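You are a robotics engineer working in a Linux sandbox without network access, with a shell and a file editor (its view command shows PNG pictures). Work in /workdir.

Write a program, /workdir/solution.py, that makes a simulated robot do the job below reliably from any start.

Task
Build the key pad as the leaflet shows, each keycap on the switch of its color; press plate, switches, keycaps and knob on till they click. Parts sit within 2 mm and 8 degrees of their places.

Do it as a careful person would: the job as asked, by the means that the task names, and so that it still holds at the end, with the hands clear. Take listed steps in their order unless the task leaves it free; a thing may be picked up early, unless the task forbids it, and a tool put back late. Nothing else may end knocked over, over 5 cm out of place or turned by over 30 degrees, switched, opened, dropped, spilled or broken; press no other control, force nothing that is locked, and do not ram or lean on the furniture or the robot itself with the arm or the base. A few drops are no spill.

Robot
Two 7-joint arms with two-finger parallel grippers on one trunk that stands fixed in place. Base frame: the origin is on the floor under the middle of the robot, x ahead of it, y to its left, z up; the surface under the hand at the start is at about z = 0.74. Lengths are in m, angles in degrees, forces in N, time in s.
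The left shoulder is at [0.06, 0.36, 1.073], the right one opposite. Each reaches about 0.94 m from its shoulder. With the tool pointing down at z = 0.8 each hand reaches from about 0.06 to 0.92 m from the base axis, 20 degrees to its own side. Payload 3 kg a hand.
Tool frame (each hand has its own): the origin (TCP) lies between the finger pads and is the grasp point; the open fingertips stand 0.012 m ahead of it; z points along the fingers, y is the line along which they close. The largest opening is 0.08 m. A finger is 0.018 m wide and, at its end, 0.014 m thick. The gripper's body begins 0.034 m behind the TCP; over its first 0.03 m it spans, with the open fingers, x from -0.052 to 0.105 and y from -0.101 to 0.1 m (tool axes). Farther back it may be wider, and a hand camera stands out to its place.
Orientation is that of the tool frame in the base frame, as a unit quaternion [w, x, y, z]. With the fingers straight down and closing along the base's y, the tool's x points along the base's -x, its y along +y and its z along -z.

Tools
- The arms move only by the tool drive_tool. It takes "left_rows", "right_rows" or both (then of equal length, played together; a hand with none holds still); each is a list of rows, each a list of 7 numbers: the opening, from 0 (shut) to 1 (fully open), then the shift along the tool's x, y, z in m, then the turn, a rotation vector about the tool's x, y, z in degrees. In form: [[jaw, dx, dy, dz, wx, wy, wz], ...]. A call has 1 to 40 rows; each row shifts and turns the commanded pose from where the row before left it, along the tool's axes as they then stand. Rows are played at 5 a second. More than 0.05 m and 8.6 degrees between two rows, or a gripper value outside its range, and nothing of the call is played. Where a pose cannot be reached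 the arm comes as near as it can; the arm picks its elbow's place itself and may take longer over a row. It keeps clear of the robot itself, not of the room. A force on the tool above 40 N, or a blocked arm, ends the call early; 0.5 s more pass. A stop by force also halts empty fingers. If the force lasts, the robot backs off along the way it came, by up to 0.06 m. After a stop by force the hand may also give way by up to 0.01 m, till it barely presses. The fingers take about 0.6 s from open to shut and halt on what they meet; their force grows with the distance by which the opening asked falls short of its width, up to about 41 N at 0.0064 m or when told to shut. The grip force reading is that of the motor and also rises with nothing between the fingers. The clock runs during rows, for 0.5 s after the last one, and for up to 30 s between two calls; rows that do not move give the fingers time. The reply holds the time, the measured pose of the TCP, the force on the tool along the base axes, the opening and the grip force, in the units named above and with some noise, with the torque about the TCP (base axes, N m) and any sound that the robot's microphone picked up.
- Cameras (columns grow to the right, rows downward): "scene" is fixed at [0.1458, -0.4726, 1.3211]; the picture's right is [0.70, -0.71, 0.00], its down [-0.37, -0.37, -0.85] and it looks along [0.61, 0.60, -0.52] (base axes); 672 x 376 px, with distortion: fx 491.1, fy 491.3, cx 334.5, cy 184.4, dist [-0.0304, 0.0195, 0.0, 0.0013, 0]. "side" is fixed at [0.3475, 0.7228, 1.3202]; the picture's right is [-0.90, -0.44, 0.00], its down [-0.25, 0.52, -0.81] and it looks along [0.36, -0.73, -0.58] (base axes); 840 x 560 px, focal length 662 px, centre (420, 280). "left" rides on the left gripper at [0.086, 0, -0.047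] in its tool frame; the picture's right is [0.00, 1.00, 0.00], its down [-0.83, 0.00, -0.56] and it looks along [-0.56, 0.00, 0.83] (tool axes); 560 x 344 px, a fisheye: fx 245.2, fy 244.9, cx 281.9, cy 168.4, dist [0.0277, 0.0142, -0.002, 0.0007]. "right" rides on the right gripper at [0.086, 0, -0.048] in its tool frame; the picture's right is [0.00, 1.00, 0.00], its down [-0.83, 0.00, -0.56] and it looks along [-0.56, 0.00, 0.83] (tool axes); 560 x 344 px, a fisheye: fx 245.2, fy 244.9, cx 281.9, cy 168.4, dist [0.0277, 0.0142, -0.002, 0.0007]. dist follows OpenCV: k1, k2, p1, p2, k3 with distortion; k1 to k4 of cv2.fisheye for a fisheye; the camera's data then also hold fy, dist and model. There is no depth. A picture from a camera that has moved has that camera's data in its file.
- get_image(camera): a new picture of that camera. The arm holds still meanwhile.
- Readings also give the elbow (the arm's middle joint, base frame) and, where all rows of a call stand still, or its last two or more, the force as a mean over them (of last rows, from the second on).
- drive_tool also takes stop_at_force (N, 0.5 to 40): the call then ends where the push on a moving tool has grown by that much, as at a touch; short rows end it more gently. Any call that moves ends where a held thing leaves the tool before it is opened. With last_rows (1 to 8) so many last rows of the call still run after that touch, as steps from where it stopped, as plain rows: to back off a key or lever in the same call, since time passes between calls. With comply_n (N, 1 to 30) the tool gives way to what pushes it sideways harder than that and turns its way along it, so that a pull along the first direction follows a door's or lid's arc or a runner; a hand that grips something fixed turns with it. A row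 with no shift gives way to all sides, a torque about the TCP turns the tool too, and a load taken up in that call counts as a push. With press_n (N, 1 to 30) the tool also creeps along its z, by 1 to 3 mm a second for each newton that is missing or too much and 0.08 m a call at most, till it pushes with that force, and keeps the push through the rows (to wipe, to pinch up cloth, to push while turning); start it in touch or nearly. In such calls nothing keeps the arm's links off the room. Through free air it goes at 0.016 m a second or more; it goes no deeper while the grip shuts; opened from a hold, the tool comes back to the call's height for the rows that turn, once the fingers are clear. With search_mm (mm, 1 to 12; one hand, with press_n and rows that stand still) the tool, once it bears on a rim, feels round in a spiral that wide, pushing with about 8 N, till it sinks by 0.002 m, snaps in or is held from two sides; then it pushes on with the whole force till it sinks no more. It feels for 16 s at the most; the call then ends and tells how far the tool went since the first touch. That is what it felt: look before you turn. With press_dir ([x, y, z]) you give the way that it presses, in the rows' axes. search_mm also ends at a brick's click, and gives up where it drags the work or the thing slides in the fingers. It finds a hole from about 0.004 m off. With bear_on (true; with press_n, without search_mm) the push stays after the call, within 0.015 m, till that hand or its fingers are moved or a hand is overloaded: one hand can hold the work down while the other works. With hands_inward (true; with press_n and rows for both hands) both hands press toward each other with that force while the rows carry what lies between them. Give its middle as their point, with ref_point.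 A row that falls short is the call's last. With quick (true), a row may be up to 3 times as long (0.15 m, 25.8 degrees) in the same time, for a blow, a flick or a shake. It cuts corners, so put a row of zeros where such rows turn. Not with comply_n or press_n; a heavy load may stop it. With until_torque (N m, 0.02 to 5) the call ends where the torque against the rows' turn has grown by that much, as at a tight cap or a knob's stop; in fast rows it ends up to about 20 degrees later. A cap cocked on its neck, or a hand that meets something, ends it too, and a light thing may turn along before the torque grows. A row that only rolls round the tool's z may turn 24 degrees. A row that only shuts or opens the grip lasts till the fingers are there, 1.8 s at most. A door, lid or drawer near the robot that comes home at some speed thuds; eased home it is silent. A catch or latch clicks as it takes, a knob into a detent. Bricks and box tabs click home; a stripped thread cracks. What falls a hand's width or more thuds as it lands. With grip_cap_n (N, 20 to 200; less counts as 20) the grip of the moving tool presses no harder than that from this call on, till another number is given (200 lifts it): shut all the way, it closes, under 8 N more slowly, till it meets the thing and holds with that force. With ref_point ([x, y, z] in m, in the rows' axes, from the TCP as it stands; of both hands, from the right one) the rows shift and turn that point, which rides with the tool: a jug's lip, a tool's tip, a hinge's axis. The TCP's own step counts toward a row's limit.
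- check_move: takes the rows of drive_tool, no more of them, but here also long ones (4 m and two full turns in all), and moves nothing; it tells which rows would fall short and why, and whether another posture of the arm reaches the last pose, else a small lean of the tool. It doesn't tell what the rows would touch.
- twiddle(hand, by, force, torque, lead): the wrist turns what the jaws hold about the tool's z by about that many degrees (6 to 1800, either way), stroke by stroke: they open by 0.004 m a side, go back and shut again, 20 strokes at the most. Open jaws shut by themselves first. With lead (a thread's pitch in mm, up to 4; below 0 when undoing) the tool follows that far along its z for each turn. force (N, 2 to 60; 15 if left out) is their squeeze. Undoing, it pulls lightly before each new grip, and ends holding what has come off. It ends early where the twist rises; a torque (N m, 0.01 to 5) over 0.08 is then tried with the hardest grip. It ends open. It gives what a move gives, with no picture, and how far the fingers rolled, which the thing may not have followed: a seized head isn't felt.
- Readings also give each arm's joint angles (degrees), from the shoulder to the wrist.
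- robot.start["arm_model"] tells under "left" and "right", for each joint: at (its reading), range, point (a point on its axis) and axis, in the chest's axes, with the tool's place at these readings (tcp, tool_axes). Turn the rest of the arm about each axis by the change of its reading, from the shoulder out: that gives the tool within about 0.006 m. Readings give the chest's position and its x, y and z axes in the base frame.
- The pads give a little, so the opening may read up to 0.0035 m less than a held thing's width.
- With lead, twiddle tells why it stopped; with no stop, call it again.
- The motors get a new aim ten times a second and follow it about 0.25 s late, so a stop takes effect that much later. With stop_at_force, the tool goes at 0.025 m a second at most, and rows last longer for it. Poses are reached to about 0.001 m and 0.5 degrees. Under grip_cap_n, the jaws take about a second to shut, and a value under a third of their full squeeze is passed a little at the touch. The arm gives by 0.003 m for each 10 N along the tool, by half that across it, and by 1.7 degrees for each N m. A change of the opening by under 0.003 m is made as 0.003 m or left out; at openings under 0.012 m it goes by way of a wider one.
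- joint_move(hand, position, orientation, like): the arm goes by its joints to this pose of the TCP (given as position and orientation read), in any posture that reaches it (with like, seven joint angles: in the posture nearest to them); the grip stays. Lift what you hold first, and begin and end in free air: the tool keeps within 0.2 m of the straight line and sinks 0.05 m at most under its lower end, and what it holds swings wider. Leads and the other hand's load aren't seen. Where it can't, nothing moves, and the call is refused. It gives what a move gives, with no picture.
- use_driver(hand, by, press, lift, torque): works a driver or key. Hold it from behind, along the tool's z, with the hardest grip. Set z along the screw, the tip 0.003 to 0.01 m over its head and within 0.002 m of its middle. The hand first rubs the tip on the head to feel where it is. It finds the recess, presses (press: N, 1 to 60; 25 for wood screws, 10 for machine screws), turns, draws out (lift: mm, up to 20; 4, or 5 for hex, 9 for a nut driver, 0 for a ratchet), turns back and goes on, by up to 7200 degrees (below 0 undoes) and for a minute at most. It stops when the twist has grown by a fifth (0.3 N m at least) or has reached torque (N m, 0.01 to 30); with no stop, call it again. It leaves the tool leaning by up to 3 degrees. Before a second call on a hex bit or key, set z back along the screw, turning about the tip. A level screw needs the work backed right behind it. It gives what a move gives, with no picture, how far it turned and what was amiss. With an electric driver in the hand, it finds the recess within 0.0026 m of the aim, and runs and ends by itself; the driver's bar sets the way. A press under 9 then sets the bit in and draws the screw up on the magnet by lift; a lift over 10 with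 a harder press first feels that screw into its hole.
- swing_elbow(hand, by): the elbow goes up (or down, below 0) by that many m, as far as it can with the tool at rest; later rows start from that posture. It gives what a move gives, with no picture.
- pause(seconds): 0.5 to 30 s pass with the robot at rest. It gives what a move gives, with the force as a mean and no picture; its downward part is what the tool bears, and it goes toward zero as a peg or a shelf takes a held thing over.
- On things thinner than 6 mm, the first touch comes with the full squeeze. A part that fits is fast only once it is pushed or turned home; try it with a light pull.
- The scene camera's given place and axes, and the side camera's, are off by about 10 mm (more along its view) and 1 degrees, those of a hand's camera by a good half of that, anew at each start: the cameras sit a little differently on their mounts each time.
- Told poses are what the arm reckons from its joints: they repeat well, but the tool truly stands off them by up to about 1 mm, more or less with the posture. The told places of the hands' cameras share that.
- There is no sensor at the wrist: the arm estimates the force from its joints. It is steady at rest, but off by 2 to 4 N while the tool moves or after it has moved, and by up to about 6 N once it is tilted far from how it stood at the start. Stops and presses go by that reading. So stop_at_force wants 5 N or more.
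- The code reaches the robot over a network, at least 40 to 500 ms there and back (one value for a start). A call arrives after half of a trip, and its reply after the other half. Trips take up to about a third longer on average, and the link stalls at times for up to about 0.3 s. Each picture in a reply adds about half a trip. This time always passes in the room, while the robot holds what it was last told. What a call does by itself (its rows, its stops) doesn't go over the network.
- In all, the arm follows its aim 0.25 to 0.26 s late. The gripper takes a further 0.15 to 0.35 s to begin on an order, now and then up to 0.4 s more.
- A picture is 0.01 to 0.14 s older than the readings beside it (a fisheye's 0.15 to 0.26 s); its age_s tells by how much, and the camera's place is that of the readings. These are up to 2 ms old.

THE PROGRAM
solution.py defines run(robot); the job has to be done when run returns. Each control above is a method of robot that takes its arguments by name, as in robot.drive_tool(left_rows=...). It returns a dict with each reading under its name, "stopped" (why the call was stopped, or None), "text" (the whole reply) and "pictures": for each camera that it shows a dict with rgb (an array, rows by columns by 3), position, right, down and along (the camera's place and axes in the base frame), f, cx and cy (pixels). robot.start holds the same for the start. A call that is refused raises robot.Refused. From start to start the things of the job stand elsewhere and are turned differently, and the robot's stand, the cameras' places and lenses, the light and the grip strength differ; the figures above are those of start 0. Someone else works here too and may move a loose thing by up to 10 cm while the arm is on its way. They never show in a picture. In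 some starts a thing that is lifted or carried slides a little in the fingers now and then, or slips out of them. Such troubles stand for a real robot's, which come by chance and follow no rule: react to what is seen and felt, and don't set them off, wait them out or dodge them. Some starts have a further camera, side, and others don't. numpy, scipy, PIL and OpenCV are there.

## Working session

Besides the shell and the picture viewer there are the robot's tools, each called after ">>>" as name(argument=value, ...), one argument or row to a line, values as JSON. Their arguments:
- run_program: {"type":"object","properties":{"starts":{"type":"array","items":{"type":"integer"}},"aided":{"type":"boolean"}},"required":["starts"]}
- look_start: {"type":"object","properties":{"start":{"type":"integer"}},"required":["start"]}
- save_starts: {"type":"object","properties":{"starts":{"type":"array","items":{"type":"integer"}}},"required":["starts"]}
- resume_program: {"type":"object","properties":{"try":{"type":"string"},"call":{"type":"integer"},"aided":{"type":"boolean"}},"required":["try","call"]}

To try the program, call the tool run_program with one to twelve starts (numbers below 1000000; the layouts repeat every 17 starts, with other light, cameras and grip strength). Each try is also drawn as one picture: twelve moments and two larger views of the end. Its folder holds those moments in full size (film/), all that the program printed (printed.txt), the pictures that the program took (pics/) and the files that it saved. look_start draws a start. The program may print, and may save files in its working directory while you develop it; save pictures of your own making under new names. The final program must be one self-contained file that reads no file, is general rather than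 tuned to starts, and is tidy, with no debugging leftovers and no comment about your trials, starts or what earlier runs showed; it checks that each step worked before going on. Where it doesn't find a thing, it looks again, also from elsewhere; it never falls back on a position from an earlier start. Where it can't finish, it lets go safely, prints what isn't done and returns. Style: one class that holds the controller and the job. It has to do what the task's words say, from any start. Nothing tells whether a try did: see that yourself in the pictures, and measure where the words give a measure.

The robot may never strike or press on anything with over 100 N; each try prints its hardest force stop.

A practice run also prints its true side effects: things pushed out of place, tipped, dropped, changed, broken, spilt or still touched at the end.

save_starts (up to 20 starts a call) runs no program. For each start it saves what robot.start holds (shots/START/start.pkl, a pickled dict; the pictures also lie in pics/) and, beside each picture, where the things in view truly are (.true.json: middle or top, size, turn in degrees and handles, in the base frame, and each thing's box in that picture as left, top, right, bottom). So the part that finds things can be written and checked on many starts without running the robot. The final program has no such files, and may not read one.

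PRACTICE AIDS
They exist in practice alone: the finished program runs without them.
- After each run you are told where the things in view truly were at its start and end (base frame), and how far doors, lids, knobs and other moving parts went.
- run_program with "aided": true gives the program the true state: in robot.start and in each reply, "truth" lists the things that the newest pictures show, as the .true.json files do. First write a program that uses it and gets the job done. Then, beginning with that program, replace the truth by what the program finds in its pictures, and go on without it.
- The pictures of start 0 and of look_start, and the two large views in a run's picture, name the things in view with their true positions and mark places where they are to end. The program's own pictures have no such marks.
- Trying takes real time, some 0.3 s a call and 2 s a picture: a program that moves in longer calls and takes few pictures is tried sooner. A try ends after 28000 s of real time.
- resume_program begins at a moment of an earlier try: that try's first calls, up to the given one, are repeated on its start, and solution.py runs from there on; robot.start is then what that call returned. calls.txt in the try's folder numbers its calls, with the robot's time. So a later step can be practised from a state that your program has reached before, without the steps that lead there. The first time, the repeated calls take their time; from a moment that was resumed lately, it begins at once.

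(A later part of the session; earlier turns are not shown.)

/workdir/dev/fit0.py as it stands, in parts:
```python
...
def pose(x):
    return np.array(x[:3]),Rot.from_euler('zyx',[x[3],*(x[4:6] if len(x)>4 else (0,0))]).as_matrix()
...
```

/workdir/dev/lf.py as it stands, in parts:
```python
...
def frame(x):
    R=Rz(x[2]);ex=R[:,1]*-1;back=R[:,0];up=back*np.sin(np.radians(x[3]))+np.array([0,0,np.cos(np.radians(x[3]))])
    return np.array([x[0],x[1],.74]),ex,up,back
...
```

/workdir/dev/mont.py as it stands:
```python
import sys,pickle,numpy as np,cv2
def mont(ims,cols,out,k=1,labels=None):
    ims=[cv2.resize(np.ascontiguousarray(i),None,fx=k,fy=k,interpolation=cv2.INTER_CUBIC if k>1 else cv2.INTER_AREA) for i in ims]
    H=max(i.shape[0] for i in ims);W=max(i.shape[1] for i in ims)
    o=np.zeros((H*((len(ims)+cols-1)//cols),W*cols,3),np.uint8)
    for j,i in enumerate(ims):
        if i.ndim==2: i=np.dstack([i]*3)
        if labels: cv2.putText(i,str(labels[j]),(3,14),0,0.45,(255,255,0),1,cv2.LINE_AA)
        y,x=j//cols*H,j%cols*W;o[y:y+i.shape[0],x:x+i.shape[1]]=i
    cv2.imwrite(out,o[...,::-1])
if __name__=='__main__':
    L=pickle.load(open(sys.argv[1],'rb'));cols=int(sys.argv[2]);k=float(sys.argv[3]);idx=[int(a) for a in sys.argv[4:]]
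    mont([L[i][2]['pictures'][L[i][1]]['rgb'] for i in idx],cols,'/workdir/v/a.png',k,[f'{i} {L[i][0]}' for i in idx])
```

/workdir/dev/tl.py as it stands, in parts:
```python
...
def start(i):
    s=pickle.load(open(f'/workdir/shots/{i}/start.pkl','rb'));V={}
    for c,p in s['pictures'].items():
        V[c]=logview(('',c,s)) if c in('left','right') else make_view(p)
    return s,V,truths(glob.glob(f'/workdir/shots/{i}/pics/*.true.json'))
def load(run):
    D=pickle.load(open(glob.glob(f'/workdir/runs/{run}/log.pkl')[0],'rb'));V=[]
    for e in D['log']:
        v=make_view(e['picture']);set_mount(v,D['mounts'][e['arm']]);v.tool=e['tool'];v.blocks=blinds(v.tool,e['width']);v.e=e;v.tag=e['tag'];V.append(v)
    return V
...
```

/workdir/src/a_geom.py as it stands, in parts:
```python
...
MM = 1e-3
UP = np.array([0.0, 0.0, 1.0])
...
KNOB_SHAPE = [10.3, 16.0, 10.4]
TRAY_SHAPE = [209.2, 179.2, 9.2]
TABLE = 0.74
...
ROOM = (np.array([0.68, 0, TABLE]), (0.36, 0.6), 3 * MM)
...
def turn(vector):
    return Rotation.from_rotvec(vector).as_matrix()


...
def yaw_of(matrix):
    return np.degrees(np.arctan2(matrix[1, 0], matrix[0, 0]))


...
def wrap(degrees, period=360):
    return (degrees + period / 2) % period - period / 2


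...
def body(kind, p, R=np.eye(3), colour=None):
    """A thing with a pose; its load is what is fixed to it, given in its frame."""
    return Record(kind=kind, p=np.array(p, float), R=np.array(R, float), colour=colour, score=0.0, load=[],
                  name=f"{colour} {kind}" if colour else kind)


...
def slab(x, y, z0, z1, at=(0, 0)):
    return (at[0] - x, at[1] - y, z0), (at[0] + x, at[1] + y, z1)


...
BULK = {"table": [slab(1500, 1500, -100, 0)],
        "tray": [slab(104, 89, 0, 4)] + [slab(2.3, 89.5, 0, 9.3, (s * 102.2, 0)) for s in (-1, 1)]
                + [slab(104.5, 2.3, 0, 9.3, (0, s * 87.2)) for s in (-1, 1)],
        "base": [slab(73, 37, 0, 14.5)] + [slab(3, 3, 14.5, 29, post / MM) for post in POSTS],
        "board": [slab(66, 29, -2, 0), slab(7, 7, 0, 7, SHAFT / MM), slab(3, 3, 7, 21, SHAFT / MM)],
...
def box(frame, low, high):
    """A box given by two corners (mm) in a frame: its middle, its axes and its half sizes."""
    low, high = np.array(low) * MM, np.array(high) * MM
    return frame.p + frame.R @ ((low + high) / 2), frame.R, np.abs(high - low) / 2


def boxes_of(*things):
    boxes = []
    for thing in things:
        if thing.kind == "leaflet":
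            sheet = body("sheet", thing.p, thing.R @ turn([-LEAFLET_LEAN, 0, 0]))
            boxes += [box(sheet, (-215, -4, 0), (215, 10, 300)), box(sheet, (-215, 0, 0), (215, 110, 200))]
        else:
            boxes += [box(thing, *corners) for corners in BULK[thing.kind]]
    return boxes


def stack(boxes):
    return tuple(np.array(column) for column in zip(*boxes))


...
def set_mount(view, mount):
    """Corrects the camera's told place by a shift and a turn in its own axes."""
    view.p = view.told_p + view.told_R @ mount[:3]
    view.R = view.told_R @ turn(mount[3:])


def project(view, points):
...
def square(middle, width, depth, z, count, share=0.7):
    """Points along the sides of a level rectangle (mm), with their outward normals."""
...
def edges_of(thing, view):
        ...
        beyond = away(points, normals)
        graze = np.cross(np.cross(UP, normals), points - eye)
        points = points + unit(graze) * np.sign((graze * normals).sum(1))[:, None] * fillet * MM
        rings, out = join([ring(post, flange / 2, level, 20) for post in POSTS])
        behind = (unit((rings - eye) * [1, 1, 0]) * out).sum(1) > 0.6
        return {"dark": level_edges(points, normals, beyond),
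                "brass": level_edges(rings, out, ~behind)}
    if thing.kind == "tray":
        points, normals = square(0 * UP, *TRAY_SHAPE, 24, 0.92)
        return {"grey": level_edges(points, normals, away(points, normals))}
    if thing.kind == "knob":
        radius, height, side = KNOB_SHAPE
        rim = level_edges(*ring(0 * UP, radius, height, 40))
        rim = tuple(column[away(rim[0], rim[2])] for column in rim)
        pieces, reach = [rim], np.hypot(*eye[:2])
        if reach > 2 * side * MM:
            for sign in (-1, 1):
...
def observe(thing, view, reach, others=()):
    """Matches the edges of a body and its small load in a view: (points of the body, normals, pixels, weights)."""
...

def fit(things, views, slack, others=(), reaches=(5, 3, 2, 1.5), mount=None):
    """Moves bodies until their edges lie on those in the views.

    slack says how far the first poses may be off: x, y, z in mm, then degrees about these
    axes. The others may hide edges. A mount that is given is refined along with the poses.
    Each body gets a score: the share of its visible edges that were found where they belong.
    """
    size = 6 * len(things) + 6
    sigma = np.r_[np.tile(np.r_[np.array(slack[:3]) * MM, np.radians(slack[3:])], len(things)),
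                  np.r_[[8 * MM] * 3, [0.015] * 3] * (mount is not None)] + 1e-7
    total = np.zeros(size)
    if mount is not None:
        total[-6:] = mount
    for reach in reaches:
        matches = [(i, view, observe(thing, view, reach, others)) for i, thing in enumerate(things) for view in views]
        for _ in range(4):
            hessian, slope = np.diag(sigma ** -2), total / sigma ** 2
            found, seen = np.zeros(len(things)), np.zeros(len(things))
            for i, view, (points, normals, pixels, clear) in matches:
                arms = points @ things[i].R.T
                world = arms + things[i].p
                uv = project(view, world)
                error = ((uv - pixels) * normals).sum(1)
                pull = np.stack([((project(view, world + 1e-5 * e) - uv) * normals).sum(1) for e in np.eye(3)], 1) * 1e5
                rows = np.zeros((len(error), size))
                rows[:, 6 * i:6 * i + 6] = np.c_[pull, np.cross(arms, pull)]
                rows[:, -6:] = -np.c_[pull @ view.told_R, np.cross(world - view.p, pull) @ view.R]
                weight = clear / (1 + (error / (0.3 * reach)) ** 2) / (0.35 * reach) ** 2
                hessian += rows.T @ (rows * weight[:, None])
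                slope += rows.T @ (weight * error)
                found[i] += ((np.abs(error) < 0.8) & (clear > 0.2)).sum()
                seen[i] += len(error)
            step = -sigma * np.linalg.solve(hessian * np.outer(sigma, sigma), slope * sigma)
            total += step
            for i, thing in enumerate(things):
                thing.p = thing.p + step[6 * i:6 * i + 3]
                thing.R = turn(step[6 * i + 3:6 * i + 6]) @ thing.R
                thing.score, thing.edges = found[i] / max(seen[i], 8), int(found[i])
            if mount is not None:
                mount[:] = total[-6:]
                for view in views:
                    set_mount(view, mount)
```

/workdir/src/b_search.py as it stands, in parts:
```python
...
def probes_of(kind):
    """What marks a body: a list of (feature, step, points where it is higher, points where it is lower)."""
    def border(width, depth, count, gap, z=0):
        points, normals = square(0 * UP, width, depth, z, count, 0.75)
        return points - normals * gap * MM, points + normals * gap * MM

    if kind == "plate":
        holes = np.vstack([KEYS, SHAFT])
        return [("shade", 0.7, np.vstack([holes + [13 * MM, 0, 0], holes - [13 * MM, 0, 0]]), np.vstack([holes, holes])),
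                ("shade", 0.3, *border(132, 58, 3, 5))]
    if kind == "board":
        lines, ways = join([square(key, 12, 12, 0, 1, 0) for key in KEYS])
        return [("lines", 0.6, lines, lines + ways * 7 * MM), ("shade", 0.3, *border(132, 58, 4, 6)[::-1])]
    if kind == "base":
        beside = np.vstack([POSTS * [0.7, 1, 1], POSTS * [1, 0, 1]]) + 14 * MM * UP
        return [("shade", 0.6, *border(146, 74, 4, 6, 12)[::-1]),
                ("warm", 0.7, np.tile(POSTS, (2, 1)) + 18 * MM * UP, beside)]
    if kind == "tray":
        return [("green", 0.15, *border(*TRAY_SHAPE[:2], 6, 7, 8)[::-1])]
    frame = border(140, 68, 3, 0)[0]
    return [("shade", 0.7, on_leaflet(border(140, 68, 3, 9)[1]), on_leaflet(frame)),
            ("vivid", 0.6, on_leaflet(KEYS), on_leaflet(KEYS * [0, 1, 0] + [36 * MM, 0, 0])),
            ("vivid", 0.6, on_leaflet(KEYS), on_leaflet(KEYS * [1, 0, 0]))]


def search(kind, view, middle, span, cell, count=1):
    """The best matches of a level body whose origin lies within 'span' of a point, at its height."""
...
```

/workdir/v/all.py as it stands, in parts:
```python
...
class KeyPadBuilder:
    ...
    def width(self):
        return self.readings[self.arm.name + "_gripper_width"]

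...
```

View /workdir/v/a.png

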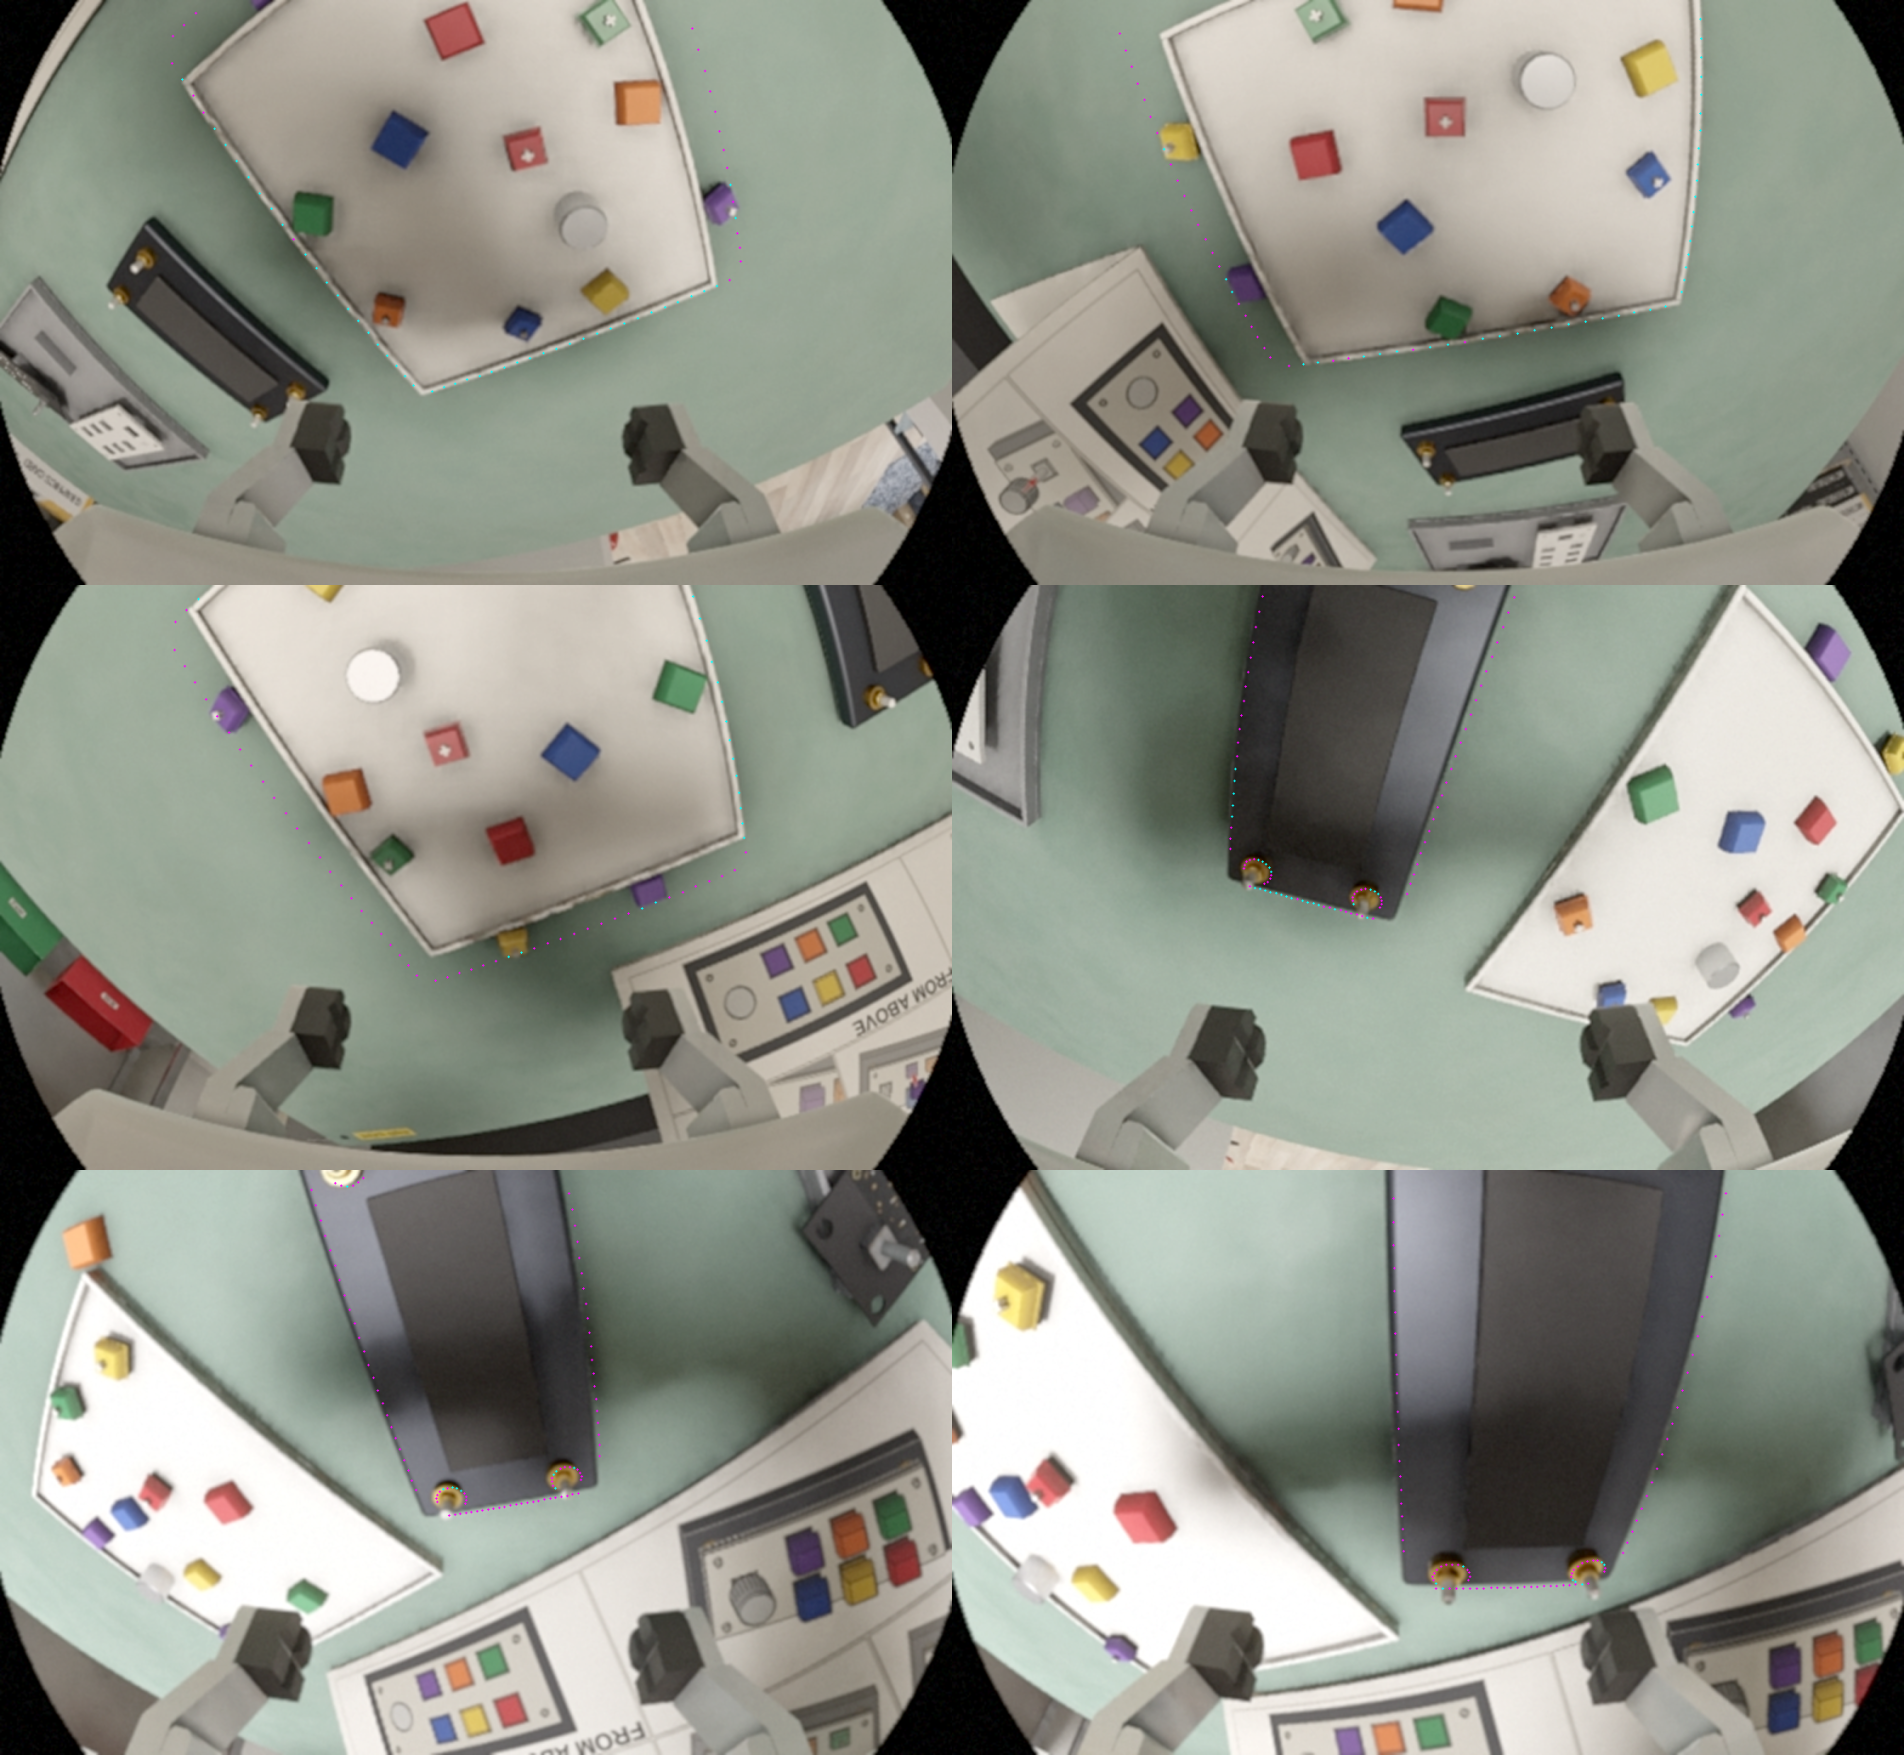

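```bash
cd /workdir; python3 - <<'E'
s=open('src/a_geom.py').read()
a=s.index('def fit(')
s=s[:a]+'''def fit(things, views, slack, others=(), reaches=(5, 3, 2, 1.5), mount=None):
    """Moves bodies until their edges lie on those in the views.

    slack says how far the first poses may be off: x, y, z in mm, then degrees about these
    axes and, for a tray, mm of its length and width. The others may hide edges. A mount that
    is given is refined along with the poses. Each body gets a score: the share of its visible
    edges that were found where they belong.
    """
    own = np.r_[np.array(slack[:3]) * MM, np.radians(slack[3:6]), [sum(slack[6:]) * MM] * 2]
    sigma = np.r_[np.tile(own, len(things)), np.r_[[8 * MM] * 3, [0.015] * 3] * (mount is not None)] + 1e-7
    total = np.r_[np.zeros(8 * len(things)), np.zeros(6) if mount is None else mount]
    for reach in reaches:
        matches = [(i, view, observe(thing, view, reach, others)) for i, thing in enumerate(things) for view in views]
        grown = np.zeros((len(things), 3))
        for _ in range(4):
            hessian, slope = np.diag(sigma ** -2), total / sigma ** 2
            found, seen = np.zeros(len(things)), np.zeros(len(things))
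            for i, view, (points, normals, pixels, clear) in matches:
                thing = things[i]
                outward = points / thing.size / MM * [1, 1, 0]
                arms = (points + outward * grown[i]) @ thing.R.T
                world = arms + thing.p
                uv = project(view, world)
                error = ((uv - pixels) * normals).sum(1)
                pull = np.stack([((project(view, world + 1e-5 * e) - uv) * normals).sum(1) for e in np.eye(3)], 1) * 1e5
                rows = np.zeros((len(error), len(total)))
                rows[:, 8 * i:8 * i + 8] = np.c_[pull, np.cross(arms, pull), (pull @ thing.R * outward)[:, :2]]
                rows[:, -6:] = -np.c_[pull @ view.told_R, np.cross(world - view.p, pull) @ view.R]
                weight = clear / (1 + (error / (0.3 * reach)) ** 2) / (0.35 * reach) ** 2
                hessian += rows.T @ (rows * weight[:, None])
                slope += rows.T @ (weight * error)
                found[i] += ((np.abs(error) < 0.8) & (clear > 0.2)).sum()
                seen[i] += len(error)
            step = -sigma * np.linalg.solve(hessian * np.outer(sigma, sigma), slope * sigma)
            total += step
            for i, (thing, change) in enumerate(zip(things, step[:-6].reshape(-1, 8))):
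                thing.p, thing.R = thing.p + change[:3], turn(change[3:6]) @ thing.R
                thing.size, grown[i, :2] = thing.size + [*change[6:] / MM, 0], grown[i, :2] + change[6:]
                thing.score, thing.edges = found[i] / max(seen[i], 8), int(found[i])
            if mount is not None:
                mount[:] = total[-6:]
                for view in views:
                    set_mount(view, mount)
'''
s=s.replace("TRAY_SHAPE = [209.2, 179.2, 9.2]","TRAY_SHAPE = np.array([203.0, 173.0, 9.3])")
s=s.replace('''"""A thing with a pose; its load is what is fixed to it, given in its frame."""''','''"""A thing with a pose. Its load is what is fixed to it, in its frame; only trays differ in size."""''')
s=s.replace('''name=f"{colour} {kind}" if colour else kind)''','''size=TRAY_SHAPE, name=f"{colour} {kind}" if colour else kind)''')
a=s.index('        "tray": [slab');b=s.index('        "base": [slab')
s=s[:a]+s[b:]
s=s.replace('''        else:
            boxes += [box(thing, *corners)''','''        elif thing.kind == "tray":
            x, y, z = thing.size / [2, 2, 1]
            boxes += [box(thing, *corners) for corners in (
                slab(x, y, 0, 4), *(slab(2.3, y, 0, z, (s * (x - 2.3), 0)) for s in (-1, 1)),
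                *(slab(x, 2.3, 0, z, (0, s * (y - 2.3))) for s in (-1, 1)))]
        else:
            boxes += [box(thing, *corners)''')
s=s.replace("square(0 * UP, *TRAY_SHAPE, 24, 0.92)","square(0 * UP, *thing.size, 24, 0.88)")
open('src/a_geom.py','w').write(s)
s=open('src/b_search.py').read()
s=s.replace("border(*TRAY_SHAPE[:2], 6, 7, 8)","border(*TRAY_SHAPE[:2], 6, 10, 8)")
open('src/b_search.py','w').write(s)
E
cd dev; cat > t_tray.py <<'E'
from tl import *
for i in map(int,sys.argv[1:]):
    s,V,T=start(i);out=f'{i:2d} '
    for c,sg in (('left',1),('right',-1)):
        t=max(search('tray',V[c],*ROOM,count=2),key=lambda t:t.p[1]*sg);s0=t.score
        fit([t],[V[c]],(10,10,.01,.01,.01,4,15),reaches=(12,8,5,3,2,1.5));out+='| %.2f %.2f %s %s %.0f '%(s0,t.score,(t.p[:2]*1e3).round(),t.size[:2].round(),wrap(yaw_of(t.R),180))
    print(out)
E
(python3 t_tray.py 0 1 2 3 4 5 6 7 8 > /tmp/a.txt &  python3 t_tray.py 9 10 11 12 13 14 15 16 > /tmp/b.txt; wait); cat /tmp/a.txt /tmp/b.txt
cat > t_cal2.py <<'E'
from tl import *
for s in sys.argv[1:]:
  V=load(f'021_start{s}')
  for H,kind in ((V[13:19],'tray'),(V[:6],'grey')):
    arm=H[0].e['arm'];m=np.zeros(6);th=H[0].e['things'][arm+' tray'];slack=(8,8,8,1,1,4,15);sc=[]
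    if kind=='tray':
        for v in H:set_mount(v,m)
    th=search('tray',H[0],th.p,(.03,.03),.002)[0]
    fit([th],H[:1],(8,8,.1,.1,.1,4,15),reaches=(16,12,8,5,3,2));sc.append(th.score)
    for k in range(2,7):
        if kind=='tray':set_mount(H[k-1],m)
        fit([th],H[:k],slack,reaches=(12,8,5,3,2,1.5),mount=m if kind=='tray' else None);sc.append(th.score)
    print(s,arm,kind,np.round(sc,2),m[:3]*1e3,np.degrees(m[3:]),th.p*1e3,th.size)
E
(python3 t_cal2.py 1 4 7 > /tmp/a.txt &  python3 t_cal2.py 10 15 16 > /tmp/b.txt; wait); cat /tmp/a.txt /tmp/b.txt
```

```text
 0 | 0.97 1.00 [679. 315.] [198. 176.] -14 | 0.93 1.00 [ 684. -100.] [205. 175.] -0 
 1 | 0.93 0.94 [716.  86.] [206. 177.] 1 | 0.93 0.94 [ 702. -323.] [204. 175.] -4 
 2 | 0.93 0.88 [699. 334.] [207. 177.] -1 | 0.74 0.54 [656. -89.] [198. 163.] 90 
 3 | 0.95 0.52 [696. 319.] [200. 177.] -3 | 0.73 0.94 [712. -94.] [199. 179.] -0 
 4 | 0.88 0.92 [664.  -6.] [205. 176.] -0 | 0.94 0.97 [ 667. -408.] [209. 185.] -1 
 5 | 0.87 0.85 [660. 148.] [208. 179.] -1 | 0.88 0.85 [ 655. -266.] [208. 179.] 0 
 6 | 0.73 0.56 [670.  96.] [196. 162.] 90 | 0.98 1.00 [ 714. -328.] [206. 178.] 7 
 7 | 0.94 1.00 [709.  45.] [206. 173.] -0 | 0.89 0.85 [ 712. -367.] [208. 177.] -0 
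 8 | 0.96 1.00 [667.  40.] [205. 175.] 1 | 0.98 1.00 [ 651. -364.] [204. 175.] 4 
 9 | 0.92 0.94 [710.  -2.] [206. 175.] -0 | 0.91 0.88 [ 707. -413.] [206. 181.] -1 
10 | 0.89 0.90 [714.  86.] [205. 175.] -1 | 0.90 0.96 [ 711. -312.] [201. 187.] -4 
11 | 0.92 0.97 [711.  91.] [207. 181.] -1 | 0.97 1.00 [ 695. -306.] [199. 176.] -1 
12 | 0.88 1.00 [721.  91.] [208. 179.] -0 | 0.91 1.00 [ 713. -310.] [210. 178.] 0 
13 | 0.79 0.97 [708.  -7.] [204. 178.] -0 | 0.87 0.69 [ 708. -421.] [201. 178.] -0 
14 | 0.86 0.81 [660.  83.] [205. 175.] -0 | 0.97 0.99 [ 661. -315.] [208. 183.] -0 
15 | 0.92 1.00 [691. 325.] [202. 187.] 0 | 0.85 0.96 [ 689. -104.] [206. 177.] 0 
16 | 0.90 1.00 [654.  56.] [205. 171.] -1 | 0.86 0.89 [ 666. -372.] [211. 185.] -2 
1 left tray [0.86 0.87 0.8  0.75 0.72 0.7 ] [ 2.516 -5.079 -1.622] [-0.328  0.351  0.71 ] [731.486  95.207 739.672] [180.461 167.436   9.3  ]
1 right grey [0.98 0.97 0.88 0.91 0.89 0.84] [0. 0. 0.] [0. 0. 0.] [ 700.448 -327.277  742.171] [209.058 178.819   9.3  ]
4 left tray [0.81 0.91 0.92 0.93 0.94 0.94] [-5.888 -2.931 -2.197] [-0.056  0.449 -0.25 ] [658.787  -5.572 739.814] [209.004 179.032   9.3  ]
4 right grey [0.95 0.96 0.89 0.85 0.83 0.8 ] [0. 0. 0.] [0. 0. 0.] [ 689.813 -405.207  742.619] [178.206 150.525   9.3  ]
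7 left tray [1.   0.99 0.98 0.97 0.96 0.96] [ 1.54   1.916 -7.068] [ 0.051  0.092 -0.108] [710.861  44.646 739.269] [208.649 179.011   9.3  ]
7 right grey [0.94 0.97 0.88 0.98 0.95 0.94] [0. 0. 0.] [0. 0. 0.] [ 709.724 -364.497  742.492] [207.808 177.663   9.3  ]
10 left tray [0.95 0.98 0.95 0.96 0.96 0.96] [ 5.428 -1.381 -5.177] [ 0.166  0.354 -0.428] [711.024  94.222 739.842] [208.331 178.535   9.3  ]
10 right grey [0.93 0.93 0.86 0.82 0.79 0.76] [0. 0. 0.] [0. 0. 0.] [ 728.146 -309.44   743.085] [178.541 169.08    9.3  ]
15 right tray [0.94 0.93 0.94 0.94 0.94 0.93] [ 5.849  0.159 -0.009] [ 0.036  0.127 -0.125] [689.791 -95.746 738.446] [208.443 178.615   9.3  ]
15 left grey [0.96 0.98 0.9  0.83 0.78 0.74] [0. 0. 0.] [0. 0. 0.] [706.459 315.255 743.567] [178.207 172.381   9.3  ]
16 left tray [0.97 0.94 0.93 0.93 0.92 0.92] [ -3.563  -1.65  -15.759] [-0.255  0.472 -0.791] [659.614  45.926 739.659] [204.33  175.044   9.3  ]
16 right grey [0.89 0.95 0.86 0.96 0.95 0.91] [0. 0. 0.] [0. 0. 0.] [ 658.261 -367.78   742.457] [207.659 177.841   9.3  ]
```

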